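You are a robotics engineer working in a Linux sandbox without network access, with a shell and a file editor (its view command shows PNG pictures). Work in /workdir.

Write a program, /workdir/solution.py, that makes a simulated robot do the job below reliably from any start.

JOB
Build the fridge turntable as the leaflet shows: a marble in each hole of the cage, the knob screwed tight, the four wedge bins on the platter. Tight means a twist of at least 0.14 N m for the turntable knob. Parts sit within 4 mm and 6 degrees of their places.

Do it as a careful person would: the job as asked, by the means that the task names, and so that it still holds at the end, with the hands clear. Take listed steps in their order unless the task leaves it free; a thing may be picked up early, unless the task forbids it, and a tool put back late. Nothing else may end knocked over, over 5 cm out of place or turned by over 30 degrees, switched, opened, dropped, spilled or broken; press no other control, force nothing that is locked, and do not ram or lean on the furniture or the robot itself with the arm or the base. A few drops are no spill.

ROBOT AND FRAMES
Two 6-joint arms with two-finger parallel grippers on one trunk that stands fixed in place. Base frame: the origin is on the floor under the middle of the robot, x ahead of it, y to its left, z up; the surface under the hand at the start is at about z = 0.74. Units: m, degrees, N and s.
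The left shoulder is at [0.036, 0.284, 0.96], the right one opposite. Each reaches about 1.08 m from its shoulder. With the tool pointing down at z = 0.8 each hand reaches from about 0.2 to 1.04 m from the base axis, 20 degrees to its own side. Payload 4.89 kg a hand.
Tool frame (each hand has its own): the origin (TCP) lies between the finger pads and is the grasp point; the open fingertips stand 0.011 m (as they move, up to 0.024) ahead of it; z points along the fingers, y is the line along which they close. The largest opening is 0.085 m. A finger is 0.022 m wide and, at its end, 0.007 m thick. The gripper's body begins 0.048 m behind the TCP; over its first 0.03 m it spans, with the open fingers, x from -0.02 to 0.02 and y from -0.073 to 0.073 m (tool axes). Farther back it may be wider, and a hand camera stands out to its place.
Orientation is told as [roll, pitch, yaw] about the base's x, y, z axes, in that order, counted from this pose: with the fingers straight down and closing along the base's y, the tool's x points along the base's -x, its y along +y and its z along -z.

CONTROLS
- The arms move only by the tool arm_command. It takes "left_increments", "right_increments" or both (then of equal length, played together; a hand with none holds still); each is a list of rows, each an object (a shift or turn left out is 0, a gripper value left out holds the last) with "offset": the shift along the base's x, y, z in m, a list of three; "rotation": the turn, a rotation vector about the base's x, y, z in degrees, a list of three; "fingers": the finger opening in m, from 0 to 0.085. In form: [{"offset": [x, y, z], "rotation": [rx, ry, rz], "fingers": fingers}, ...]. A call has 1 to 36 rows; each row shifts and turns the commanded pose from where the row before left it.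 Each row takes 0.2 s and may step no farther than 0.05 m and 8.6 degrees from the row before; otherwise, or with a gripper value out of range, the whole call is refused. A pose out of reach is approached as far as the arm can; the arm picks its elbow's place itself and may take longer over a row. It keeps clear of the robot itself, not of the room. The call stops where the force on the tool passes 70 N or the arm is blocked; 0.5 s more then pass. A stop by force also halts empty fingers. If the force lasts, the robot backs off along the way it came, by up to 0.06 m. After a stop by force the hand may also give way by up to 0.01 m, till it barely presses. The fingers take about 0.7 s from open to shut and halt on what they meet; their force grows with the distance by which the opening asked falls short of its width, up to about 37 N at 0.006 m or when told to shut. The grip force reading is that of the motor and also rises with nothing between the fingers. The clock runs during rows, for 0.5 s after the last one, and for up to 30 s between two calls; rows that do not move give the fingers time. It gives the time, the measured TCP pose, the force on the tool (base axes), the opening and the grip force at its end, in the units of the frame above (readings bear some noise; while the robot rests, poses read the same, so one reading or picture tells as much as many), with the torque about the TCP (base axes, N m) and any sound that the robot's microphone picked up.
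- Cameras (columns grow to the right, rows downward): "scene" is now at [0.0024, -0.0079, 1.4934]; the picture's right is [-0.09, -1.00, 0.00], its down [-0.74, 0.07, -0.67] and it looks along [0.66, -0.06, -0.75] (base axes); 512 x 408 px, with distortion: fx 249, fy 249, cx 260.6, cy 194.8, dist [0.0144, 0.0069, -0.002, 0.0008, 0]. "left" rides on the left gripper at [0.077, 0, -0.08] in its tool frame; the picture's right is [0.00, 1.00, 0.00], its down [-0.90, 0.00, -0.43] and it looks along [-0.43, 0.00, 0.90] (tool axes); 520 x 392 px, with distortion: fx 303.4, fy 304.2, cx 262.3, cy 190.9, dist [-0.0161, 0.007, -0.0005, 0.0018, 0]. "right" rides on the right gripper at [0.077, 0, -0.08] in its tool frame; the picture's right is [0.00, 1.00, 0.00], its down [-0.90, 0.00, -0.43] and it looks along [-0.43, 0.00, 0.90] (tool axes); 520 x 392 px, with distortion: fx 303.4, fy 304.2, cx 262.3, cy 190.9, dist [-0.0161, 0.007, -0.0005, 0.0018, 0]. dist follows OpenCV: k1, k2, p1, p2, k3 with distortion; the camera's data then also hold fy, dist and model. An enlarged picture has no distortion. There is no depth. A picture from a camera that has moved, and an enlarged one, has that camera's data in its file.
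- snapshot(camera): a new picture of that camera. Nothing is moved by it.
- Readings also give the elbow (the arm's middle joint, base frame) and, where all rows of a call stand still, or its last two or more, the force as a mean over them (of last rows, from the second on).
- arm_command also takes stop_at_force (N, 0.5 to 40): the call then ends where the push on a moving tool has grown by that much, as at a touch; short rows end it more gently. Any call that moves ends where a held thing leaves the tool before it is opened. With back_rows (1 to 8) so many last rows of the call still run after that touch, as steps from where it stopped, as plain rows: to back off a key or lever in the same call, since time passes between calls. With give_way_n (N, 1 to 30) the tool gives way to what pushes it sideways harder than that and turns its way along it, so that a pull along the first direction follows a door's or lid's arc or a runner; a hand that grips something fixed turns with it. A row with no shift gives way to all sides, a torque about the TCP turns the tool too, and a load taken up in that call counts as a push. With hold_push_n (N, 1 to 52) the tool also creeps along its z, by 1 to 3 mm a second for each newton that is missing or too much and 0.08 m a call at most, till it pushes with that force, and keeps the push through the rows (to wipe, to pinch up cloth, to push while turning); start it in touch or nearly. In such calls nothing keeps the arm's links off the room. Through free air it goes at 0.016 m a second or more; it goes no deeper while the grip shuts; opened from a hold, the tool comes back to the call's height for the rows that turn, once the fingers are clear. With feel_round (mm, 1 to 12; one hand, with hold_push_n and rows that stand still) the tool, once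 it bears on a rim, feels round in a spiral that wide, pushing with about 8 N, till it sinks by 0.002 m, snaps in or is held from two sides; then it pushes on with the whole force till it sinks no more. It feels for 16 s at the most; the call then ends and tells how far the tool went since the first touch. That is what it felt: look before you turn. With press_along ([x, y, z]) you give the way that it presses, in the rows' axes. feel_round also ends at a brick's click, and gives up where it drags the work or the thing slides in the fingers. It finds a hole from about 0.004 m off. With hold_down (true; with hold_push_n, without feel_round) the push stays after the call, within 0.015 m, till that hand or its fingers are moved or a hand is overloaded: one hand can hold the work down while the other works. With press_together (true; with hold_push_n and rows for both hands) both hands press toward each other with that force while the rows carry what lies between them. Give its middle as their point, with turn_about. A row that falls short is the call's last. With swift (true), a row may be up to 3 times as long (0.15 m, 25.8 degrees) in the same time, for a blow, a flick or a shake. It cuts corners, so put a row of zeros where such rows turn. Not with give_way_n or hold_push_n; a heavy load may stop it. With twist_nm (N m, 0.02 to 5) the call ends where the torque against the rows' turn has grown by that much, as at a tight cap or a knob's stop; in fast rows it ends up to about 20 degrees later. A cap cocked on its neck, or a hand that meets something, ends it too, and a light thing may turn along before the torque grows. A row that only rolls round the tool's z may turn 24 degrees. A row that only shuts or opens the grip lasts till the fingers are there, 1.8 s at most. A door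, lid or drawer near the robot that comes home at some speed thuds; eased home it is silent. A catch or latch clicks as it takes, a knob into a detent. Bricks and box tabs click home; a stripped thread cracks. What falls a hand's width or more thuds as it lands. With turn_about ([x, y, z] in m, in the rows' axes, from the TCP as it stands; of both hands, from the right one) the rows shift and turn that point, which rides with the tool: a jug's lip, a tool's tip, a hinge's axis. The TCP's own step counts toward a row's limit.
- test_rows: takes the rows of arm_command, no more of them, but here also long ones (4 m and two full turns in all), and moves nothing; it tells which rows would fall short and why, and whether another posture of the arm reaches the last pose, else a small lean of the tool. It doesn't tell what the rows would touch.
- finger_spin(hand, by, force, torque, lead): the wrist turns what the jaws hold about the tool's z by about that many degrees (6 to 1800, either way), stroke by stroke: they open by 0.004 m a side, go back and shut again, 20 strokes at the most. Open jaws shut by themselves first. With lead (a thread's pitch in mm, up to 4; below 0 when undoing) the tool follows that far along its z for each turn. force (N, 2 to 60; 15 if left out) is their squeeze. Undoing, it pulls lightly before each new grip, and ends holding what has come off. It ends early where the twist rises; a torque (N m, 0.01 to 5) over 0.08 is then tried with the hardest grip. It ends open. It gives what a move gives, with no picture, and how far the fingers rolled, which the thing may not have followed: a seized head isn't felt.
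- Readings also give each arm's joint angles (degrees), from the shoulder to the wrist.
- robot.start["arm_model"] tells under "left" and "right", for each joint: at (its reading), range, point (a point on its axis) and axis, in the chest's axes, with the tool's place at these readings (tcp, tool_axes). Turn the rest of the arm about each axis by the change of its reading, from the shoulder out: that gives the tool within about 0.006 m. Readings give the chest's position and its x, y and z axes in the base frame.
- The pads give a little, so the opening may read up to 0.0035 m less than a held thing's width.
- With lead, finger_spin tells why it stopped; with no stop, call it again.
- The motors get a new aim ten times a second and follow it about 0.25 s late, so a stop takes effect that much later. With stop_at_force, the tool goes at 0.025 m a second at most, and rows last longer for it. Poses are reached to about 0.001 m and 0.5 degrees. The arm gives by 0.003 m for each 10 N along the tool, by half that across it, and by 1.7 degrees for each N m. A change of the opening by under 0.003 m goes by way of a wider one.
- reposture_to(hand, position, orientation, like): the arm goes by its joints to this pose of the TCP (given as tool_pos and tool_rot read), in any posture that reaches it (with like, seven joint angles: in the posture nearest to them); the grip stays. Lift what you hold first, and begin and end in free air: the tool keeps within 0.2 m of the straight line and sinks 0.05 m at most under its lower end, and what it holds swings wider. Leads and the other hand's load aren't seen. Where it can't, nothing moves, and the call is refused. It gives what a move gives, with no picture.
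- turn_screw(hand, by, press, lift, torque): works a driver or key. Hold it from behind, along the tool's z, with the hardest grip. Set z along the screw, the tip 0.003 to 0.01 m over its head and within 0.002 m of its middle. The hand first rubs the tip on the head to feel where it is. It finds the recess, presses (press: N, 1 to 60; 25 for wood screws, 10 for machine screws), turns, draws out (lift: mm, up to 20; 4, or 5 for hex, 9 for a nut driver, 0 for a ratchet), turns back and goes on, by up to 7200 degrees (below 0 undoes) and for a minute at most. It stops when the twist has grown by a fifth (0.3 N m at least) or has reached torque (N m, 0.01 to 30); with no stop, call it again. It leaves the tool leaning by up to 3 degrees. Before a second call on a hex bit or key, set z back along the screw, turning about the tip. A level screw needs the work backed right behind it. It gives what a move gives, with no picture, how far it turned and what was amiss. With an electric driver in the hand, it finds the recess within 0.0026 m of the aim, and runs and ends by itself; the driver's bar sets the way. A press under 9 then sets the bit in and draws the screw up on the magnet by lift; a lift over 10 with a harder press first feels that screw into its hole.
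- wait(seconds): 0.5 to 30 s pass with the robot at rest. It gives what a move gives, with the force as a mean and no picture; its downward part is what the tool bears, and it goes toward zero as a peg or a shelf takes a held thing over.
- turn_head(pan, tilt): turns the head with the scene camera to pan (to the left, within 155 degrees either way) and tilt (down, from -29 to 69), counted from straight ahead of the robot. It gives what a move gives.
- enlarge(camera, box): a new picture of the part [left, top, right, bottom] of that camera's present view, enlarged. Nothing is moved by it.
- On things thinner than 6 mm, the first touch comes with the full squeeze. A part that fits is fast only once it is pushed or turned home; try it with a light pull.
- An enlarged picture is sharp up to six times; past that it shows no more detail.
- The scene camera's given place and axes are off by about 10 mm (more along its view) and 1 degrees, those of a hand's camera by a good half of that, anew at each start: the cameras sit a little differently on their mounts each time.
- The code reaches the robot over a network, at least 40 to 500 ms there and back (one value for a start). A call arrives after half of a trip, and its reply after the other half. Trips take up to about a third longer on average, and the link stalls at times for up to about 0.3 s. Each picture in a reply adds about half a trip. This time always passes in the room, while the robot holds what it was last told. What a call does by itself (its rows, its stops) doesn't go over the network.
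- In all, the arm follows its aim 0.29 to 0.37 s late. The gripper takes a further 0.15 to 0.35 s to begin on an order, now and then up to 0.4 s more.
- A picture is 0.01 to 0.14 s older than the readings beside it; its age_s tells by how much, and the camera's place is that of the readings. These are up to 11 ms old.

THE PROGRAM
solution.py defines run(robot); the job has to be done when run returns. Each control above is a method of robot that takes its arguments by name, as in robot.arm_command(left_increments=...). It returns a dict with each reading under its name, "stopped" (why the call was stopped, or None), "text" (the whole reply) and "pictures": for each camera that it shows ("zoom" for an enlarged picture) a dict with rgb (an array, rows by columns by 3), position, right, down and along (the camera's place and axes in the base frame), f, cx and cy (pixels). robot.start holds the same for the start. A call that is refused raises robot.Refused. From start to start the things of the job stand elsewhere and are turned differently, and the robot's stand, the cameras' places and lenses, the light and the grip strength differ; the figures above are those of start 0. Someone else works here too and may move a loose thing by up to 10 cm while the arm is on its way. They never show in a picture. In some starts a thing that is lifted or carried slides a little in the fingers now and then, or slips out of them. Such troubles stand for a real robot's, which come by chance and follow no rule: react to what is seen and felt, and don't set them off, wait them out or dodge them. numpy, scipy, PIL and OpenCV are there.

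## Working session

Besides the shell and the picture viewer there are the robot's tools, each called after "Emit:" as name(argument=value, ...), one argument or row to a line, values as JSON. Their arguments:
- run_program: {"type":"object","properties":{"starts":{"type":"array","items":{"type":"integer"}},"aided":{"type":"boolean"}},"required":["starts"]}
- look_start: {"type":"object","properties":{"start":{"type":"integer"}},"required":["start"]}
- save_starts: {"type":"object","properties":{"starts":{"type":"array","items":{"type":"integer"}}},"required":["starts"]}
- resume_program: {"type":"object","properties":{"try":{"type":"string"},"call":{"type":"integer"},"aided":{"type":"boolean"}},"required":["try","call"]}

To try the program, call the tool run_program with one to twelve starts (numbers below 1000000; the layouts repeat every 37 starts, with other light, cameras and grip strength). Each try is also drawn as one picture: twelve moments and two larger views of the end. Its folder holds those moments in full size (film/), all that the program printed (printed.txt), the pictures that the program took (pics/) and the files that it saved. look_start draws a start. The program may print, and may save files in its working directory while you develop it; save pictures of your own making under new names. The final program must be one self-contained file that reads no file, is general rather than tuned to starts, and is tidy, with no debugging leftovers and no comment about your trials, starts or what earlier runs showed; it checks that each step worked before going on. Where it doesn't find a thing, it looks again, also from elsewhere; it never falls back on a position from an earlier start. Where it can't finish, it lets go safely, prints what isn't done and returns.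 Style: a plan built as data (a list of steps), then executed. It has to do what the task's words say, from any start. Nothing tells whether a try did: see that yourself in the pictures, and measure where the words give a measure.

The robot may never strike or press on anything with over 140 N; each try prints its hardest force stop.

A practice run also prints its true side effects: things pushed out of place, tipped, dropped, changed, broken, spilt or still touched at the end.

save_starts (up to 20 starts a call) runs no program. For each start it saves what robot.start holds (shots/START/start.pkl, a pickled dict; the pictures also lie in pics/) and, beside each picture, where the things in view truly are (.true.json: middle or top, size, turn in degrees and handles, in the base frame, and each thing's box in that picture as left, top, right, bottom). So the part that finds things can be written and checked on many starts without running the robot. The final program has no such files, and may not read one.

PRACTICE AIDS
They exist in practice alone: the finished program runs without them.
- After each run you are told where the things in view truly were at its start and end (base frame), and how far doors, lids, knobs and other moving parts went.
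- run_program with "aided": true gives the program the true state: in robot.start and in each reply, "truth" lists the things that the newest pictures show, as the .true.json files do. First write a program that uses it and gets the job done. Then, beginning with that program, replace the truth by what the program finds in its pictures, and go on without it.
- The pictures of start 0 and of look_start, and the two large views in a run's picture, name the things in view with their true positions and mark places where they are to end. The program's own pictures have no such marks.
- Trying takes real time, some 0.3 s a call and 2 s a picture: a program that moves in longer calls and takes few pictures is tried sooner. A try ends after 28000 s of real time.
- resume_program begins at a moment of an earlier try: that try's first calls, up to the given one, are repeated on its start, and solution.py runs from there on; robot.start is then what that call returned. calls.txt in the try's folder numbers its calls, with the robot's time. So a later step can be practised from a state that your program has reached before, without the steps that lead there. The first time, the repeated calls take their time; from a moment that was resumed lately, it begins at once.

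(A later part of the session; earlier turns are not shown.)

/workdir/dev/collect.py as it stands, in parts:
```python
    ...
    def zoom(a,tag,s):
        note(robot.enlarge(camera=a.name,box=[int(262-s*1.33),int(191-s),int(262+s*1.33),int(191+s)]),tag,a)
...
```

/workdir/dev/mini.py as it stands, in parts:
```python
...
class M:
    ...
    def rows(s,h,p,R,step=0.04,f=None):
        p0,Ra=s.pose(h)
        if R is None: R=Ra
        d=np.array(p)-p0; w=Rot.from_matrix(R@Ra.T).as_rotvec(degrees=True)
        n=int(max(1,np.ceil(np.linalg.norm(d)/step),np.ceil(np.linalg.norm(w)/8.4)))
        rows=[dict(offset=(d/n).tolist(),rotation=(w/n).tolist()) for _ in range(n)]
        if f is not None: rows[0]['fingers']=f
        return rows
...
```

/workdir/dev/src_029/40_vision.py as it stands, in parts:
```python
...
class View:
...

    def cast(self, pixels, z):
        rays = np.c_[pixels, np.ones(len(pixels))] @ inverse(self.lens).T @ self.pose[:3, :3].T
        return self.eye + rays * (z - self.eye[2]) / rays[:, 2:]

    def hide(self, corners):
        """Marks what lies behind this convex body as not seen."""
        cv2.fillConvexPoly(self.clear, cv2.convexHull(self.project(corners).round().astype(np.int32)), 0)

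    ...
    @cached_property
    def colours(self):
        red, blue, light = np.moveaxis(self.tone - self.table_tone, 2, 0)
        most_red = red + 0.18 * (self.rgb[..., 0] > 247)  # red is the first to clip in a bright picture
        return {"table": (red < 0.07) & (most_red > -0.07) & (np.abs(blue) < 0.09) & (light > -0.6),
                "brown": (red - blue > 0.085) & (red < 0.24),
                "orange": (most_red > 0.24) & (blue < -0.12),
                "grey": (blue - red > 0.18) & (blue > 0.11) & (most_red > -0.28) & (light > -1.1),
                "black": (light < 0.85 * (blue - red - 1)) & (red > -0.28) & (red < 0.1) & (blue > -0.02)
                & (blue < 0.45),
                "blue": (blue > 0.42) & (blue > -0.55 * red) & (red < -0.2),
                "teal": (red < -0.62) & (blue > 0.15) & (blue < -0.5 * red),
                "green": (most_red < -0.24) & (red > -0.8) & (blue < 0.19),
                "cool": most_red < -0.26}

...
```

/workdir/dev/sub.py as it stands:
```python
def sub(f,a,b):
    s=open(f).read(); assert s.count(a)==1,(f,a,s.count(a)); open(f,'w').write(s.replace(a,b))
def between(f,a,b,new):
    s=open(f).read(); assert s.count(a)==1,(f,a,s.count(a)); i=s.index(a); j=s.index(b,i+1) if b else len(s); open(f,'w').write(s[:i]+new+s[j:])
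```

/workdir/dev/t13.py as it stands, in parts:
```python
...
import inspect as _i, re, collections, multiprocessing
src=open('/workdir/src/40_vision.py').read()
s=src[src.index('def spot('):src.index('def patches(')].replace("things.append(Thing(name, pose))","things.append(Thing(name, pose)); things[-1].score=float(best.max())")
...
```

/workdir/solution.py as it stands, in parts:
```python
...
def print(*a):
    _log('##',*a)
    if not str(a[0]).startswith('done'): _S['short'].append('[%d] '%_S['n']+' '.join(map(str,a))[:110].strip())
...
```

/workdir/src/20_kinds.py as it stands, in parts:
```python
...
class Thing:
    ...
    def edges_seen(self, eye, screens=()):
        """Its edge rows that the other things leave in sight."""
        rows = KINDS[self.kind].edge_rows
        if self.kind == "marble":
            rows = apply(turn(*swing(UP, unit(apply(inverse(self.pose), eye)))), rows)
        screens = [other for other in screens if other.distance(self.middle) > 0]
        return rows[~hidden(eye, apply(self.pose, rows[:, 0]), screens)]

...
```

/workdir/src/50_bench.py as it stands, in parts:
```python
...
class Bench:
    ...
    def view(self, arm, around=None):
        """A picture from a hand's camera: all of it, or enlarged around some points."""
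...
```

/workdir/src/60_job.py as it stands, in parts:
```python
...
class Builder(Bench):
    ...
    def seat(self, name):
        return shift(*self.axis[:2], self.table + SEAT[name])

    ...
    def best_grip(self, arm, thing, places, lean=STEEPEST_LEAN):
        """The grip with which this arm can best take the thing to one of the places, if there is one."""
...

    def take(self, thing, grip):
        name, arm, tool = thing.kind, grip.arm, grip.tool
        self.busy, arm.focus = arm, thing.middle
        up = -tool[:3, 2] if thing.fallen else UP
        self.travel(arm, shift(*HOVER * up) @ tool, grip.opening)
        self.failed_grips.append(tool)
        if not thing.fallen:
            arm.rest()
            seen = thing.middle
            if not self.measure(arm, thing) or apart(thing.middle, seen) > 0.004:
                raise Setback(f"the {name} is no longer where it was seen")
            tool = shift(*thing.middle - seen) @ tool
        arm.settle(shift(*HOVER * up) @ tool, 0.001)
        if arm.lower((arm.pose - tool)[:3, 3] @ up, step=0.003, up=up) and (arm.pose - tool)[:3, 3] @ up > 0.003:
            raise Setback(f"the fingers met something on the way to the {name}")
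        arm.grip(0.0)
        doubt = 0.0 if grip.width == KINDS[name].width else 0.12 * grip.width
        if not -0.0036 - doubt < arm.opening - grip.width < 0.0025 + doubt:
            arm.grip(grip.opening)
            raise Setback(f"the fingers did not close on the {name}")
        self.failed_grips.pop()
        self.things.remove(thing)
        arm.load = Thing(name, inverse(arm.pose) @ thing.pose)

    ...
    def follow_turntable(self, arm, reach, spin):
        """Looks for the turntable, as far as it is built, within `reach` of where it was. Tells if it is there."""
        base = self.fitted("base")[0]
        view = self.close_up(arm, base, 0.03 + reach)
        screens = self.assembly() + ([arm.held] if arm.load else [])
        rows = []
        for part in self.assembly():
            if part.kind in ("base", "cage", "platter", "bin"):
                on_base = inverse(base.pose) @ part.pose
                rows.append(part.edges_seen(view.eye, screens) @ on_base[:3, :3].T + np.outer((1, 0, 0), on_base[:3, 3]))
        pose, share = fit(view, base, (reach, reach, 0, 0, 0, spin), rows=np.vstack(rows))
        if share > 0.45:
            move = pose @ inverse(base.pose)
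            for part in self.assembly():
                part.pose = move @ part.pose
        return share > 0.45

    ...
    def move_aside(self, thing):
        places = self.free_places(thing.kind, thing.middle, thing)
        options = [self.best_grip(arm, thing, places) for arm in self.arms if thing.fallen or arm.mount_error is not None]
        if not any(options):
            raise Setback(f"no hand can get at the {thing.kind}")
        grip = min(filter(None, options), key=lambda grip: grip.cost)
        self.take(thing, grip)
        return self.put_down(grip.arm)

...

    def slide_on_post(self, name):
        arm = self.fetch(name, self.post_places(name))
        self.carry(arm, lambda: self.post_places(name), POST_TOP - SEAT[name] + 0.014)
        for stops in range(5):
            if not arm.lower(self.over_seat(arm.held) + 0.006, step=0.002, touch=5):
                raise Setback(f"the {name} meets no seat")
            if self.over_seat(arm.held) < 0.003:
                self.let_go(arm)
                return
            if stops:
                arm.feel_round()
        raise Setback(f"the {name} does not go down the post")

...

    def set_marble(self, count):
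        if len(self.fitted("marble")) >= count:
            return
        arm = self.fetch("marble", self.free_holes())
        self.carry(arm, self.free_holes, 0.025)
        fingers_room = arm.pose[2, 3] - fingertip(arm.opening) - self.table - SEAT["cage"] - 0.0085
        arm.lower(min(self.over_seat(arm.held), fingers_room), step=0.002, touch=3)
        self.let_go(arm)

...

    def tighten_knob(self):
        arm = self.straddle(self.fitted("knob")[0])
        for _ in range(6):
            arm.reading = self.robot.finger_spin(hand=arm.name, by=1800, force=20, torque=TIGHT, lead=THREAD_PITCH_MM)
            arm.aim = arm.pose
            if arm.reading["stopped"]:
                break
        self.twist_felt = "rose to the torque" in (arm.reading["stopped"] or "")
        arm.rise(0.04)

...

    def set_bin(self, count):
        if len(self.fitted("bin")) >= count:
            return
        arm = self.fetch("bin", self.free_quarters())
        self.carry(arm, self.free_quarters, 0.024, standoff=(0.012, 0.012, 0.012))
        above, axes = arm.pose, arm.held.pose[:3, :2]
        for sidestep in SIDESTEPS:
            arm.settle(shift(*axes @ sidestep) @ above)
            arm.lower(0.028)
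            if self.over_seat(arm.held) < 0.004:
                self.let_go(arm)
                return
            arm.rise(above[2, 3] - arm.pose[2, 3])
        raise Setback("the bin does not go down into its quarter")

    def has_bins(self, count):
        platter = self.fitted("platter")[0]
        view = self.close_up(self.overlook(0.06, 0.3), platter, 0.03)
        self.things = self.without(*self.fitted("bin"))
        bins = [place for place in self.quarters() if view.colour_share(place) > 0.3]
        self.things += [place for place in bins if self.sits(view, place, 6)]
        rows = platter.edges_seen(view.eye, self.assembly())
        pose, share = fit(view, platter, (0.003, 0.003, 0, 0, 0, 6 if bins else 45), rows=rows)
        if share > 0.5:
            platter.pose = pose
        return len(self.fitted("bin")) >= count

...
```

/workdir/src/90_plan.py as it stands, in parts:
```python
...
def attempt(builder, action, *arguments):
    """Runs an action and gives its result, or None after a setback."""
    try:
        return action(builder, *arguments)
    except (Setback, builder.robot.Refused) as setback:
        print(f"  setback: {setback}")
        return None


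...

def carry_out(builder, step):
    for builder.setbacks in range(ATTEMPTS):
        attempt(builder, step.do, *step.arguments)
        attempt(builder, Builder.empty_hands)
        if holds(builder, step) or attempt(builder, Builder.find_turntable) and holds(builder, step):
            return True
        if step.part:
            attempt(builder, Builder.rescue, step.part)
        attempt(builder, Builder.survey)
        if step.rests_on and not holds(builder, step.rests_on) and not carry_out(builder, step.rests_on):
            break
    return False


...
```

```bash
cd /workdir/src && cat > /tmp/e.py <<'EOF'
exec(open('/workdir/dev/sub.py').read())
sub('90_plan.py','''    """Runs an action and gives its result, or None after a setback."""
''','''    """Runs an action and gives its result, or None after a setback or a picture that makes no sense."""
''')
sub('90_plan.py','(Setback, builder.robot.Refused) as','(Setback, builder.robot.Refused, ValueError, cv2.error) as')
EOF
python3 /tmp/e.py; cd ..; ./build.sh; cat > dev/lint.py <<'EOF'
import ast,re,collections
s=open('/workdir/solution.py').read(); t=ast.parse(s)
words=collections.Counter(re.findall(r'[A-Za-z_]\w*',s))
for n in ast.walk(t):
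    if isinstance(n,(ast.FunctionDef,ast.ClassDef)) and words[n.name]<2 and n.name!='run': print('unused',n.name)
    if isinstance(n,ast.Name) and isinstance(n.ctx,ast.Store) and words[n.id]<2: print('unused',n.id)
    if isinstance(n,ast.Attribute) and isinstance(n.ctx,ast.Store) and words[n.attr]<2: print('unused',n.attr)
    if isinstance(n,ast.FunctionDef):
        names=collections.Counter(x.id for x in ast.walk(n) if isinstance(x,ast.Name) and isinstance(x.ctx,ast.Load))
        for a in n.args.args:
            if a.arg!='self' and not names[a.arg]: print('unused arg',n.name,a.arg)
        for x in ast.walk(n):
            if isinstance(x,ast.Name) and isinstance(x.ctx,ast.Store) and not names[x.id] and x.id!='_': print('unused local',n.name,x.id)
for i,l in enumerate(s.split('\n'),1):
    if len(l)>120: print('long',i,len(l),l.strip()[:70])
print([n.name for n in ast.walk(t) if isinstance(n,ast.FunctionDef) and not ast.get_docstring(n) and n.end_lineno-n.lineno>7])
EOF
python3 dev/lint.py
```

```text
1826 solution.py
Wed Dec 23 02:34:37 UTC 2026
unused cast
long 1421 121 rows.append(part.edges_seen(view.eye, screens) @ on_base[:3, :3].T + n
long 1480 122 options = [self.best_grip(arm, thing, places) for arm in self.arms if 
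['carry_out', 'run', '__init__', '__init__', 'colours', '__init__', 'take', 'slide_on_post', 'tighten_knob', 'set_bin', 'has_bins']
```

```bash
cd /workdir/src && cat > /tmp/e.py <<'EOF'
exec(open('/workdir/dev/sub.py').read())
between('40_vision.py','    def cast(self','    def hide(self','')
sub('60_job.py','''                rows.append(part.edges_seen(view.eye, screens) @ on_base[:3, :3].T + np.outer((1, 0, 0), on_base[:3, 3]))
''','''                turned = part.edges_seen(view.eye, screens) @ on_base[:3, :3].T
                rows.append(turned + np.outer((1, 0, 0), on_base[:3, 3]))
''')
sub('60_job.py','''        options = [self.best_grip(arm, thing, places) for arm in self.arms if thing.fallen or arm.mount_error is not None]
''','''        arms = [arm for arm in self.arms if thing.fallen or arm.mount_error is not None]
        options = [self.best_grip(arm, thing, places) for arm in arms]
''')
def doc(f,sig,text,ind='        '): sub(f,sig+'\n',sig+'\n'+ind+'"""'+text+'"""\n')
doc('40_vision.py','    def colours(self):',"A mask for each of the parts' colours.")
doc('60_job.py','    def take(self, thing, grip):',"Hovers over a thing, looks once more, grips it and checks the width between the fingers.")
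doc('60_job.py','    def slide_on_post(self, name):',"Lowers a part down the post till it bears on its seat.")
doc('60_job.py','    def tighten_knob(self):',"Spins the knob down the thread till the wrist feels the full twist.")
doc('60_job.py','    def set_bin(self, count):',"Lowers a bin into a free quarter; steps aside a little where it catches on a rib or the rim.")
doc('60_job.py','    def has_bins(self, count):',"Counts the bins that sit in their quarters, and notes how the platter stands.")
doc('60_job.py','    def set_marble(self, count):',"Lays a marble in a free hole of the cage.")
doc('90_plan.py','def carry_out(builder, step):',"Does a step and checks it. After a failure, looks the table over, mends what it can and tries again.",'    ')
EOF
python3 /tmp/e.py; cd ..; ./build.sh; python3 dev/lint.py; cp -r src dev/src_031
```

```text
1832 solution.py
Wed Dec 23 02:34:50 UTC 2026
['run', '__init__', '__init__', '__init__', 'move_aside']
```

Emit:
run_program(
  starts=[24,25,26,27,28,29,30,31,32,33,34,35],
)

```text
start 24: the program ran to its end; ended at 1196 s after 510 calls; force stops 0; side effects: none; picture: runs/031_start24/film.png
truly, at the start (base frame, m): turntable base middle [0.596, 0.012, 0.792], turned -84.0 degrees; marble cage middle [0.588, -0.209, 0.749], turned -179.0 degrees; marble middle [0.432, 0.034, 0.75], turned 31.0 degrees; marble middle [0.813, -0.13, 0.75], turned 173.0 degrees; marble middle [0.78, 0.132, 0.75], turned -135.0 degrees; marble middle [0.743, -0.293, 0.75], turned 28.0 degrees; marble middle [0.833, 0.006, 0.75], turned 114.0 degrees; marble middle [0.771, 0.362, 0.75], turned 168.0 degrees; marble middle [0.822, -0.084, 0.75], turned -31.0 degrees; marble middle [0.731, -0.021, 0.756], turned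 -158.0 degrees; turntable platter middle [0.53, 0.295, 0.765], turned -22.0 degrees; spacer middle [0.374, -0.097, 0.746], turned 129.0 degrees; wedge bin middle [0.407, -0.301, 0.767], turned 92.0 degrees; wedge bin middle [0.767, -0.443, 0.767], turned 175.0 degrees; wedge bin middle [0.778, 0.23, 0.767], turned -118.0 degrees; wedge bin middle [0.735, 0.53, 0.767], turned 3.0 degrees
truly, at the end (base frame, m): turntable platter middle [0.597, 0.011, 0.795], turned -44.0 degrees; spacer middle [0.596, 0.011, 0.826], turned 130.0 degrees; wedge bin middle [0.674, 0.014, 0.801], turned -44.0 degrees; wedge bin middle [0.598, -0.066, 0.801], turned -134.0 degrees; wedge bin middle [0.52, 0.01, 0.801], turned 136.0 degrees; wedge bin middle [0.596, 0.089, 0.801], turned 46.0 degrees; turntable knob middle [0.596, 0.012, 0.848], turned -26.0 degrees
done: parts found
done: cage on the post
done: both hand cameras calibrated
done: marble 1 in the cage
done: marble 2 in the cage
done: marble 3 in the cage
done: marble 4 in the cage
done: marble 5 in the cage
done: marble 6 in the cage
done: marble 7 in the cage
done: marble 8 in the cage
done: room for the platter
done: platter on the marbles
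done: spacer on the post
done: knob on the thread
done: knob screwed tight
done: bin 1 on the platter
done: bin 2 on the platter
done: bin 3 on the platter
  setback: the bin is no longer where it was seen
done: bin 4 on the platter

start 25: the program ran to its end; ended at 1228 s after 514 calls; force stops 0; side effects: none; picture: runs/031_start25/film.png
truly, at the start (base frame, m): turntable base middle [0.573, -0.003, 0.792], turned 109.0 degrees; marble cage middle [0.687, -0.214, 0.749], turned 90.0 degrees; marble middle [0.864, 0.032, 0.756], turned -117.0 degrees; marble middle [0.85, -0.357, 0.75], turned 12.0 degrees; marble middle [0.719, -0.015, 0.75], turned -57.0 degrees; marble middle [0.847, -0.307, 0.75], turned 43.0 degrees; marble middle [0.827, 0.138, 0.75], turned 172.0 degrees; marble middle [0.87, -0.18, 0.75], turned 108.0 degrees; marble middle [0.92, -0.241, 0.75], turned 18.0 degrees; marble middle [0.971, -0.097, 0.75], turned 180.0 degrees; turntable platter middle [0.698, 0.334, 0.765], turned 40.0 degrees; spacer middle [0.969, -0.148, 0.746], turned 115.0 degrees; wedge bin middle [0.555, -0.455, 0.767], turned 125.0 degrees; wedge bin middle [0.918, -0.469, 0.767], turned 21.0 degrees; wedge bin middle [1.073, 0.184, 0.767], turned -102.0 degrees; wedge bin middle [0.948, 0.335, 0.767], turned -125.0 degrees
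truly, at the end (base frame, m): turntable platter middle [0.573, -0.003, 0.795], turned 15.0 degrees; spacer middle [0.573, -0.003, 0.826], turned 131.0 degrees; wedge bin middle [0.536, -0.069, 0.801], turned -164.0 degrees; wedge bin middle [0.641, -0.041, 0.801], turned -75.0 degrees; wedge bin middle [0.507, 0.037, 0.801], turned 104.0 degrees; wedge bin middle [0.614, 0.063, 0.801], turned 14.0 degrees; turntable knob middle [0.573, -0.003, 0.848], turned -92.0 degrees
done: parts found
done: cage on the post
done: both hand cameras calibrated
done: marble 1 in the cage
done: marble 2 in the cage
done: marble 3 in the cage
done: marble 4 in the cage
done: marble 5 in the cage
done: marble 6 in the cage
done: marble 7 in the cage
done: marble 8 in the cage
done: room for the platter
done: platter on the marbles
done: spacer on the post
done: knob on the thread
done: knob screwed tight
done: bin 1 on the platter
done: bin 2 on the platter
done: bin 3 on the platter
done: bin 4 on the platter

start 26: the program ran to its end; ended at 1265 s after 491 calls; force stops 0; side effects: none; picture: runs/031_start26/film.png
truly, at the start (base frame, m): turntable base middle [0.732, 0.073, 0.792], turned -95.0 degrees; marble cage middle [0.701, -0.119, 0.749], turned -94.0 degrees; marble middle [0.899, -0.052, 0.75], turned 84.0 degrees; marble middle [0.967, 0.073, 0.75], turned -87.0 degrees; marble middle [0.946, -0.19, 0.75], turned 163.0 degrees; marble middle [0.857, -0.182, 0.75], turned -57.0 degrees; marble middle [0.864, 0.071, 0.759], turned -95.0 degrees; marble middle [0.879, 0.121, 0.759], turned 68.0 degrees; marble middle [0.925, 0.078, 0.759], turned 67.0 degrees; turntable platter middle [0.73, 0.371, 0.765], turned -95.0 degrees;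 spacer middle [0.689, -0.29, 0.746], turned -172.0 degrees; wedge bin middle [0.536, -0.236, 0.767], turned 2.0 degrees; wedge bin middle [0.809, -0.301, 0.767], turned 29.0 degrees; wedge bin middle [0.972, 0.245, 0.767], turned -88.0 degrees; wedge bin middle [0.968, 0.427, 0.767], turned -126.0 degrees; turntable knob middle [0.825, -0.1, 0.755], turned -112.0 degrees
truly, at the end (base frame, m): turntable platter middle [0.731, 0.074, 0.795], turned -123.0 degrees; spacer middle [0.731, 0.074, 0.826], turned -144.0 degrees; wedge bin middle [0.748, -0.001, 0.801], turned -123.0 degrees; wedge bin middle [0.716, 0.149, 0.801], turned 57.0 degrees; wedge bin middle [0.655, 0.061, 0.801], turned 147.0 degrees; wedge bin middle [0.806, 0.09, 0.801], turned -35.0 degrees; turntable knob middle [0.732, 0.073, 0.848], turned 57.0 degrees
done: parts found
done: cage on the post
done: both hand cameras calibrated
done: marble 1 in the cage
done: marble 2 in the cage
done: marble 3 in the cage
done: marble 4 in the cage
done: marble 5 in the cage
done: marble 6 in the cage
done: marble 7 in the cage
done: marble 8 in the cage
done: room for the platter
done: platter on the marbles
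done: spacer on the post
done: knob on the thread
done: knob screwed tight
done: bin 1 on the platter
done: bin 2 on the platter
done: bin 3 on the platter
done: bin 4 on the platter

start 27: the program ran to its end; ended at 1183 s after 476 calls; force stops 0; side effects: none; picture: runs/031_start27/film.png
truly, at the start (base frame, m): turntable base middle [0.57, -0.059, 0.792], turned 109.0 degrees; marble cage middle [0.393, -0.277, 0.749], turned -102.0 degrees; marble middle [0.685, -0.209, 0.75], turned -100.0 degrees; marble middle [0.81, -0.3, 0.75], turned 55.0 degrees; marble middle [0.486, 0.088, 0.75], turned 83.0 degrees; marble middle [0.548, -0.241, 0.75], turned -146.0 degrees; marble middle [0.79, -0.224, 0.75], turned -88.0 degrees; marble middle [0.605, -0.305, 0.75], turned -74.0 degrees; marble middle [0.723, -0.398, 0.75], turned -97.0 degrees; turntable platter middle [0.549, 0.232, 0.765], turned -93.0 degrees; spacer middle [0.736, -0.256, 0.746], turned -57.0 degrees; wedge bin middle [0.468, -0.466, 0.767], turned 29.0 degrees; wedge bin middle [0.789, -0.502, 0.767], turned 13.0 degrees; wedge bin middle [0.772, 0.097, 0.767], turned -88.0 degrees; wedge bin middle [0.897, 0.137, 0.767], turned -87.0 degrees; turntable knob middle [0.587, -0.392, 0.755], turned 30.0 degrees
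truly, at the end (base frame, m): turntable platter middle [0.569, -0.06, 0.795], turned -121.0 degrees; spacer middle [0.569, -0.06, 0.826], turned -43.0 degrees; wedge bin middle [0.495, -0.08, 0.801], turned 150.0 degrees; wedge bin middle [0.644, -0.041, 0.801], turned -31.0 degrees; wedge bin middle [0.588, -0.134, 0.801], turned -120.0 degrees; wedge bin middle [0.551, 0.016, 0.801], turned 59.0 degrees; turntable knob middle [0.57, -0.06, 0.848], turned -145.0 degrees
done: parts found
done: cage on the post
done: both hand cameras calibrated
done: marble 1 in the cage
done: marble 2 in the cage
done: marble 3 in the cage
done: marble 4 in the cage
done: marble 5 in the cage
done: marble 6 in the cage
done: marble 7 in the cage
done: marble 8 in the cage
done: room for the platter
done: platter on the marbles
done: spacer on the post
done: knob on the thread
done: knob screwed tight
done: bin 1 on the platter
done: bin 2 on the platter
done: bin 3 on the platter
done: bin 4 on the platter

start 28: the program ran to its end; ended at 1199 s after 507 calls; force stops 0; side effects: none; picture: runs/031_start28/film.png
truly, at the start (base frame, m): turntable base middle [0.54, 0.059, 0.792], turned 0.0 degrees; marble cage middle [0.522, -0.159, 0.749], turned 83.0 degrees; marble middle [0.911, -0.19, 0.75], turned 100.0 degrees; marble middle [0.674, 0.057, 0.75], turned -116.0 degrees; marble middle [0.704, 0.141, 0.75], turned 20.0 degrees; marble middle [0.698, -0.016, 0.75], turned -81.0 degrees; marble middle [0.872, 0.256, 0.75], turned -23.0 degrees; marble middle [0.75, -0.121, 0.75], turned 111.0 degrees; marble middle [0.639, -0.109, 0.75], turned 48.0 degrees; marble middle [0.931, -0.008, 0.75], turned 147.0 degrees; turntable platter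 middle [0.664, 0.369, 0.765], turned -5.0 degrees; spacer middle [0.875, -0.138, 0.746], turned 31.0 degrees; wedge bin middle [0.636, -0.324, 0.767], turned -13.0 degrees; wedge bin middle [0.803, -0.344, 0.767], turned -86.0 degrees; wedge bin middle [0.879, 0.16, 0.767], turned -67.0 degrees; wedge bin middle [1.051, 0.345, 0.767], turned 35.0 degrees
truly, at the end (base frame, m): turntable platter middle [0.541, 0.059, 0.795], turned -29.0 degrees; spacer middle [0.541, 0.058, 0.826], turned 61.0 degrees; wedge bin middle [0.615, 0.08, 0.801], turned -30.0 degrees; wedge bin middle [0.561, -0.017, 0.801], turned -119.0 degrees; wedge bin middle [0.467, 0.037, 0.801], turned 150.0 degrees; wedge bin middle [0.518, 0.133, 0.801], turned 61.0 degrees; turntable knob middle [0.54, 0.059, 0.848], turned -80.0 degrees
done: parts found
done: cage on the post
done: both hand cameras calibrated
done: marble 1 in the cage
done: marble 2 in the cage
done: marble 3 in the cage
done: marble 4 in the cage
done: marble 5 in the cage
done: marble 6 in the cage
done: marble 7 in the cage
done: marble 8 in the cage
done: room for the platter
done: platter on the marbles
done: spacer on the post
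done: knob on the thread
done: knob screwed tight
  setback: the bin is no longer where it was seen
done: bin 1 on the platter
done: bin 2 on the platter
done: bin 3 on the platter
done: bin 4 on the platter

start 29: the program ran to its end; ended at 1248 s after 488 calls; force stops 0; side effects: none; picture: runs/031_start29/film.png
truly, at the start (base frame, m): turntable base middle [0.564, 0.143, 0.792], turned -94.0 degrees; marble cage middle [0.579, -0.06, 0.749], turned -98.0 degrees; marble middle [0.68, 0.111, 0.75], turned -44.0 degrees; marble middle [0.766, -0.034, 0.75], turned 20.0 degrees; marble middle [0.791, -0.113, 0.75], turned 76.0 degrees; marble middle [0.83, 0.349, 0.75], turned 88.0 degrees; marble middle [0.702, 0.21, 0.75], turned 88.0 degrees; marble middle [0.723, 0.356, 0.75], turned -118.0 degrees; marble middle [0.821, -0.003, 0.75], turned 138.0 degrees; marble middle [0.414, -0.005, 0.75], turned 173.0 degrees; turntable platter middle [0.481, 0.419, 0.765], turned 130.0 degrees; spacer middle [0.775, -0.172, 0.746], turned 97.0 degrees; wedge bin middle [0.48, -0.226, 0.767], turned -164.0 degrees; wedge bin middle [0.782, -0.3, 0.767], turned -155.0 degrees; wedge bin middle [0.791, 0.249, 0.767], turned -87.0 degrees; wedge bin middle [0.895, 0.455, 0.767], turned -87.0 degrees
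truly, at the end (base frame, m): turntable platter middle [0.565, 0.143, 0.795], turned 90.0 degrees; spacer middle [0.565, 0.143, 0.826], turned 105.0 degrees; wedge bin middle [0.508, 0.09, 0.801], turned 179.0 degrees; wedge bin middle [0.619, 0.087, 0.801], turned -90.0 degrees; wedge bin middle [0.62, 0.198, 0.801], turned -1.0 degrees; wedge bin middle [0.512, 0.198, 0.801], turned 89.0 degrees; turntable knob middle [0.564, 0.143, 0.848], turned -137.0 degrees; chilli jar middle [0.553, -0.891, 0.779], turned -113.0 degrees
done: parts found
done: cage on the post
done: both hand cameras calibrated
done: marble 1 in the cage
done: marble 2 in the cage
done: marble 3 in the cage
done: marble 4 in the cage
done: marble 5 in the cage
done: marble 6 in the cage
done: marble 7 in the cage
done: marble 8 in the cage
done: room for the platter
done: platter on the marbles
done: spacer on the post
done: knob on the thread
done: knob screwed tight
done: bin 1 on the platter
done: bin 2 on the platter
done: bin 3 on the platter
done: bin 4 on the platter

start 30: the program ran to its end; ended at 1235 s after 498 calls; force stops 0; side effects: none; picture: runs/031_start30/film.png
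truly, at the start (base frame, m): turntable base middle [0.695, -0.085, 0.792], turned -93.0 degrees; marble cage middle [0.654, -0.279, 0.749], turned 173.0 degrees; marble middle [0.904, -0.325, 0.75], turned 16.0 degrees; marble middle [0.776, -0.208, 0.75], turned -8.0 degrees; marble middle [0.802, -0.351, 0.75], turned -79.0 degrees; marble middle [0.752, 0.001, 0.75], turned 176.0 degrees; marble middle [0.958, -0.222, 0.75], turned 36.0 degrees; marble middle [0.791, -0.286, 0.75], turned 175.0 degrees; turntable platter middle [0.679, 0.195, 0.765], turned -164.0 degrees; spacer middle [0.838, -0.262, 0.746], turned -90.0 degrees; wedge bin middle [0.689, -0.525, 0.767], turned 4.0 degrees; wedge bin middle [0.91, -0.507, 0.767], turned -30.0 degrees; wedge bin middle [0.905, 0.072, 0.767], turned -60.0 degrees; wedge bin middle [0.913, 0.259, 0.767], turned -108.0 degrees; turntable knob middle [0.957, -0.364, 0.755], turned -100.0 degrees
truly, at the end (base frame, m): turntable platter middle [0.695, -0.085, 0.795], turned 179.0 degrees; spacer middle [0.695, -0.085, 0.826], turned -76.0 degrees; wedge bin middle [0.748, -0.142, 0.801], turned -92.0 degrees; wedge bin middle [0.751, -0.031, 0.801], turned -1.0 degrees; wedge bin middle [0.64, -0.137, 0.801], turned 179.0 degrees; wedge bin middle [0.643, -0.03, 0.801], turned 89.0 degrees; turntable knob middle [0.695, -0.084, 0.848], turned 75.0 degrees
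done: parts found
done: cage on the post
done: both hand cameras calibrated
done: marble 1 in the cage
done: marble 2 in the cage
done: marble 3 in the cage
done: marble 4 in the cage
done: marble 5 in the cage
done: marble 6 in the cage
done: marble 7 in the cage
done: marble 8 in the cage
done: room for the platter
done: platter on the marbles
done: spacer on the post
done: knob on the thread
done: knob screwed tight
done: bin 1 on the platter
done: bin 2 on the platter
done: bin 3 on the platter
done: bin 4 on the platter

start 31: the program ran to its end; ended at 1300 s after 455 calls; force stops 0; side effects: none; picture: runs/031_start31/film.png
truly, at the start (base frame, m): turntable base middle [0.594, 0.061, 0.792], turned -95.0 degrees; marble cage middle [0.504, -0.157, 0.749], turned -90.0 degrees; marble middle [0.805, -0.094, 0.75], turned 76.0 degrees; marble middle [0.863, 0.094, 0.75], turned 176.0 degrees; marble middle [0.804, -0.194, 0.75], turned 169.0 degrees; marble middle [0.881, -0.148, 0.75], turned -98.0 degrees; marble middle [0.729, -0.065, 0.75], turned -69.0 degrees; marble middle [0.556, 0.242, 0.75], turned 105.0 degrees; marble middle [0.764, -0.169, 0.75], turned -81.0 degrees; marble middle [0.736, 0.199, 0.75], turned 150.0 degrees; turntable platter middle [0.568, 0.424, 0.765], turned -32.0 degrees; spacer middle [0.77, -0.299, 0.746], turned -174.0 degrees; wedge bin middle [0.464, -0.377, 0.767], turned -15.0 degrees; wedge bin middle [0.667, -0.208, 0.767], turned -92.0 degrees; wedge bin middle [0.843, 0.243, 0.767], turned -116.0 degrees; wedge bin middle [0.808, 0.404, 0.767], turned -165.0 degrees
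truly, at the end (base frame, m): turntable platter middle [0.593, 0.061, 0.795], turned -77.0 degrees; spacer middle [0.593, 0.061, 0.826], turned -147.0 degrees; wedge bin middle [0.659, 0.021, 0.801], turned -77.0 degrees; wedge bin middle [0.552, -0.003, 0.801], turned -167.0 degrees; wedge bin middle [0.634, 0.127, 0.801], turned 13.0 degrees; wedge bin middle [0.529, 0.101, 0.801], turned 103.0 degrees; turntable knob middle [0.594, 0.061, 0.848], turned 110.0 degrees
done: parts found
done: cage on the post
done: both hand cameras calibrated
done: marble 1 in the cage
done: marble 2 in the cage
done: marble 3 in the cage
done: marble 4 in the cage
done: marble 5 in the cage
done: marble 6 in the cage
done: marble 7 in the cage
done: marble 8 in the cage
done: room for the platter
done: platter on the marbles
done: spacer on the post
done: knob on the thread
done: knob screwed tight
done: bin 1 on the platter
done: bin 2 on the platter
done: bin 3 on the platter
done: bin 4 on the platter

start 32: the program ran to its end; ended at 1295 s after 519 calls; force stops 0; side effects: none; picture: runs/031_start32/film.png
truly, at the start (base frame, m): turntable base middle [0.644, -0.003, 0.792], turned -91.0 degrees; marble cage middle [0.584, -0.184, 0.749], turned -93.0 degrees; marble middle [0.788, 0.05, 0.759], turned -123.0 degrees; marble middle [0.526, 0.009, 0.75], turned -148.0 degrees; marble middle [0.828, 0.039, 0.759], turned -70.0 degrees; marble middle [0.796, -0.272, 0.75], turned -62.0 degrees; marble middle [0.937, 0.176, 0.75], turned 31.0 degrees; marble middle [0.75, 0.129, 0.75], turned -105.0 degrees; marble middle [0.797, -0.251, 0.75], turned 41.0 degrees; marble middle [0.81, 0.101, 0.75], turned 7.0 degrees; turntable platter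 middle [0.539, 0.314, 0.765], turned 100.0 degrees; spacer middle [0.868, -0.145, 0.746], turned 167.0 degrees; wedge bin middle [0.521, -0.399, 0.767], turned -11.0 degrees; wedge bin middle [0.723, -0.381, 0.767], turned -57.0 degrees; wedge bin middle [0.781, 0.228, 0.767], turned -91.0 degrees; wedge bin middle [0.859, 0.42, 0.767], turned 120.0 degrees
truly, at the end (base frame, m): turntable platter middle [0.644, -0.003, 0.795], turned 77.0 degrees; spacer middle [0.644, -0.003, 0.826], turned 178.0 degrees; wedge bin middle [0.71, 0.039, 0.801], turned -13.0 degrees; wedge bin middle [0.684, -0.069, 0.801], turned -103.0 degrees; wedge bin middle [0.579, -0.043, 0.801], turned 167.0 degrees; wedge bin middle [0.604, 0.064, 0.801], turned 77.0 degrees; turntable knob middle [0.644, -0.003, 0.848], turned 164.0 degrees
done: parts found
done: cage on the post
done: both hand cameras calibrated
done: marble 1 in the cage
done: marble 2 in the cage
done: marble 3 in the cage
done: marble 4 in the cage
done: marble 5 in the cage
done: marble 6 in the cage
done: marble 7 in the cage
done: marble 8 in the cage
done: room for the platter
done: platter on the marbles
done: spacer on the post
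done: knob on the thread
done: knob screwed tight
  setback: the bin is no longer where it was seen
done: bin 1 on the platter
done: bin 2 on the platter
done: bin 3 on the platter
done: bin 4 on the platter

start 33: the program ran to its end; ended at 1137 s after 473 calls; force stops 0; side effects: none; picture: runs/031_start33/film.png
truly, at the start (base frame, m): turntable base middle [0.602, -0.032, 0.792], turned -96.0 degrees; marble cage middle [0.502, -0.256, 0.749], turned 166.0 degrees; marble middle [0.795, 0.014, 0.759], turned 112.0 degrees; marble middle [0.73, 0.061, 0.75], turned 33.0 degrees; marble middle [0.831, -0.047, 0.759], turned -103.0 degrees; marble middle [0.605, 0.143, 0.75], turned -98.0 degrees; marble middle [0.727, 0.105, 0.75], turned 99.0 degrees; marble middle [0.731, -0.028, 0.75], turned 18.0 degrees; marble middle [0.811, -0.24, 0.75], turned -61.0 degrees; marble middle [0.636, -0.198, 0.75], turned 111.0 degrees; turntable platter middle [0.587, 0.295, 0.765], turned 2.0 degrees; spacer middle [0.874, -0.134, 0.746], turned -149.0 degrees; wedge bin middle [0.517, -0.476, 0.767], turned 71.0 degrees; wedge bin middle [0.691, -0.362, 0.767], turned -39.0 degrees; wedge bin middle [0.878, 0.17, 0.767], turned 85.0 degrees; wedge bin middle [0.811, 0.405, 0.767], turned 72.0 degrees
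truly, at the end (base frame, m): turntable platter middle [0.603, -0.031, 0.795], turned -30.0 degrees; spacer middle [0.602, -0.032, 0.826], turned -132.0 degrees; wedge bin middle [0.677, -0.01, 0.801], turned -29.0 degrees; wedge bin middle [0.623, -0.105, 0.801], turned -120.0 degrees; wedge bin middle [0.581, 0.043, 0.801], turned 61.0 degrees; wedge bin middle [0.53, -0.052, 0.801], turned 151.0 degrees; turntable knob middle [0.602, -0.032, 0.848], turned 127.0 degrees
done: parts found
done: cage on the post
done: both hand cameras calibrated
done: marble 1 in the cage
done: marble 2 in the cage
done: marble 3 in the cage
done: marble 4 in the cage
done: marble 5 in the cage
done: marble 6 in the cage
done: marble 7 in the cage
done: marble 8 in the cage
done: room for the platter
done: platter on the marbles
done: spacer on the post
done: knob on the thread
done: knob screwed tight
done: bin 1 on the platter
done: bin 2 on the platter
done: bin 3 on the platter
done: bin 4 on the platter

start 34: the program ran to its end; ended at 1174 s after 499 calls; force stops 0; side effects: none; picture: runs/031_start34/film.png
truly, at the start (base frame, m): turntable base middle [0.738, -0.112, 0.792], turned -92.0 degrees; marble cage middle [0.722, -0.316, 0.749], turned -95.0 degrees; marble middle [0.913, -0.247, 0.75], turned -87.0 degrees; marble middle [0.896, -0.148, 0.759], turned -19.0 degrees; marble middle [0.841, -0.243, 0.75], turned -136.0 degrees; marble middle [0.978, -0.271, 0.75], turned 100.0 degrees; marble middle [0.875, -0.19, 0.75], turned -112.0 degrees; marble middle [0.861, -0.333, 0.75], turned 12.0 degrees; marble middle [0.836, -0.29, 0.75], turned 0.0 degrees; turntable platter middle [0.649, 0.161, 0.765], turned -73.0 degrees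; spacer middle [0.78, -0.441, 0.746], turned 39.0 degrees; wedge bin middle [0.503, -0.408, 0.767], turned 98.0 degrees; wedge bin middle [0.907, -0.444, 0.767], turned 171.0 degrees; wedge bin middle [0.929, 0.093, 0.767], turned -175.0 degrees; wedge bin middle [0.874, 0.271, 0.767], turned -63.0 degrees; turntable knob middle [0.942, -0.342, 0.755], turned 56.0 degrees
truly, at the end (base frame, m): turntable platter middle [0.739, -0.112, 0.795], turned -92.0 degrees; spacer middle [0.739, -0.112, 0.826], turned 68.0 degrees; wedge bin middle [0.684, -0.164, 0.801], turned 177.0 degrees; wedge bin middle [0.789, -0.169, 0.801], turned -92.0 degrees; wedge bin middle [0.687, -0.056, 0.801], turned 88.0 degrees; wedge bin middle [0.796, -0.06, 0.801], turned -2.0 degrees; turntable knob middle [0.738, -0.112, 0.848], turned 174.0 degrees
done: parts found
done: cage on the post
done: both hand cameras calibrated
done: marble 1 in the cage
done: marble 2 in the cage
done: marble 3 in the cage
done: marble 4 in the cage
done: marble 5 in the cage
done: marble 6 in the cage
done: marble 7 in the cage
done: marble 8 in the cage
done: room for the platter
done: platter on the marbles
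done: spacer on the post
done: knob on the thread
done: knob screwed tight
done: bin 1 on the platter
done: bin 2 on the platter
done: bin 3 on the platter
done: bin 4 on the platter

start 35: the program ran to its end; ended at 1371 s after 608 calls; force stops 0; side effects: none; picture: runs/031_start35/film.png
truly, at the start (base frame, m): turntable base middle [0.635, -0.05, 0.792], turned -90.0 degrees; marble cage middle [0.607, -0.259, 0.749], turned -83.0 degrees; marble middle [0.802, -0.194, 0.75], turned 75.0 degrees; marble middle [0.865, -0.136, 0.75], turned 70.0 degrees; marble middle [0.871, 0.012, 0.75], turned -122.0 degrees; marble middle [0.777, -0.146, 0.75], turned 59.0 degrees; marble middle [0.744, -0.276, 0.75], turned -168.0 degrees; marble middle [0.811, -0.001, 0.756], turned -90.0 degrees; marble middle [0.725, -0.169, 0.75], turned 115.0 degrees; marble middle [0.845, -0.27, 0.75], turned -53.0 degrees; turntable platter middle [0.561, 0.217, 0.765], turned -75.0 degrees; spacer middle [0.744, -0.328, 0.746], turned 133.0 degrees; wedge bin middle [0.524, -0.455, 0.767], turned 155.0 degrees; wedge bin middle [0.783, -0.463, 0.767], turned 143.0 degrees; wedge bin middle [0.861, 0.158, 0.767], turned 137.0 degrees; wedge bin middle [0.912, 0.333, 0.767], turned 11.0 degrees
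truly, at the end (base frame, m): turntable platter middle [0.635, -0.05, 0.795], turned -95.0 degrees; spacer middle [0.635, -0.05, 0.826], turned 163.0 degrees; wedge bin middle [0.577, -0.101, 0.801], turned 175.0 degrees; wedge bin middle [0.684, -0.11, 0.801], turned -95.0 degrees; wedge bin middle [0.694, -0.001, 0.801], turned -5.0 degrees; wedge bin middle [0.585, 0.008, 0.801], turned 85.0 degrees; turntable knob middle [0.635, -0.05, 0.848], turned -98.0 degrees
done: parts found
done: cage on the post
done: both hand cameras calibrated
done: marble 1 in the cage
done: marble 2 in the cage
done: marble 3 in the cage
done: marble 4 in the cage
done: marble 5 in the cage
done: marble 6 in the cage
done: marble 7 in the cage
done: marble 8 in the cage
done: room for the platter
done: platter on the marbles
done: spacer on the post
done: knob on the thread
done: knob screwed tight
done: bin 1 on the platter
  setback: the bin does not go down into its quarter
done: bin 2 on the platter
  setback: the bin slipped out of the left hand
done: bin 3 on the platter
done: bin 4 on the platter
```

```bash
cd /workdir && cat > dev/cagepics.py <<'EOF'
import sys,glob,os,cv2,numpy as np
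ims=[]
for d in sys.argv[1:]:
    fs=sorted(glob.glob(d+'/pics/*zoom.png'),key=lambda f:int(os.path.basename(f).split('_')[0])); best=None
    for f in fs:
        im=cv2.imread(f); h=cv2.cvtColor(im,cv2.COLOR_BGR2HSV)
        o=((h[...,0]<16)&(h[...,1]>150)&(h[...,2]>90)); 
        if o.mean()>0.17 and o[:8].mean()<0.02 and o[-8:].mean()<0.02: best=im
    im=cv2.resize(best,(390,294)); cv2.putText(im,d.split('/')[-1],(4,16),0,0.5,(0,0,255),1); ims.append(im)
while len(ims)%4: ims.append(ims[0]*0)
cv2.imwrite('view/a.png',np.vstack([np.hstack(ims[i:i+4]) for i in range(0,len(ims),4)]))
EOF
python3 dev/cagepics.py runs/031_start*
```

```text
(no output)
```

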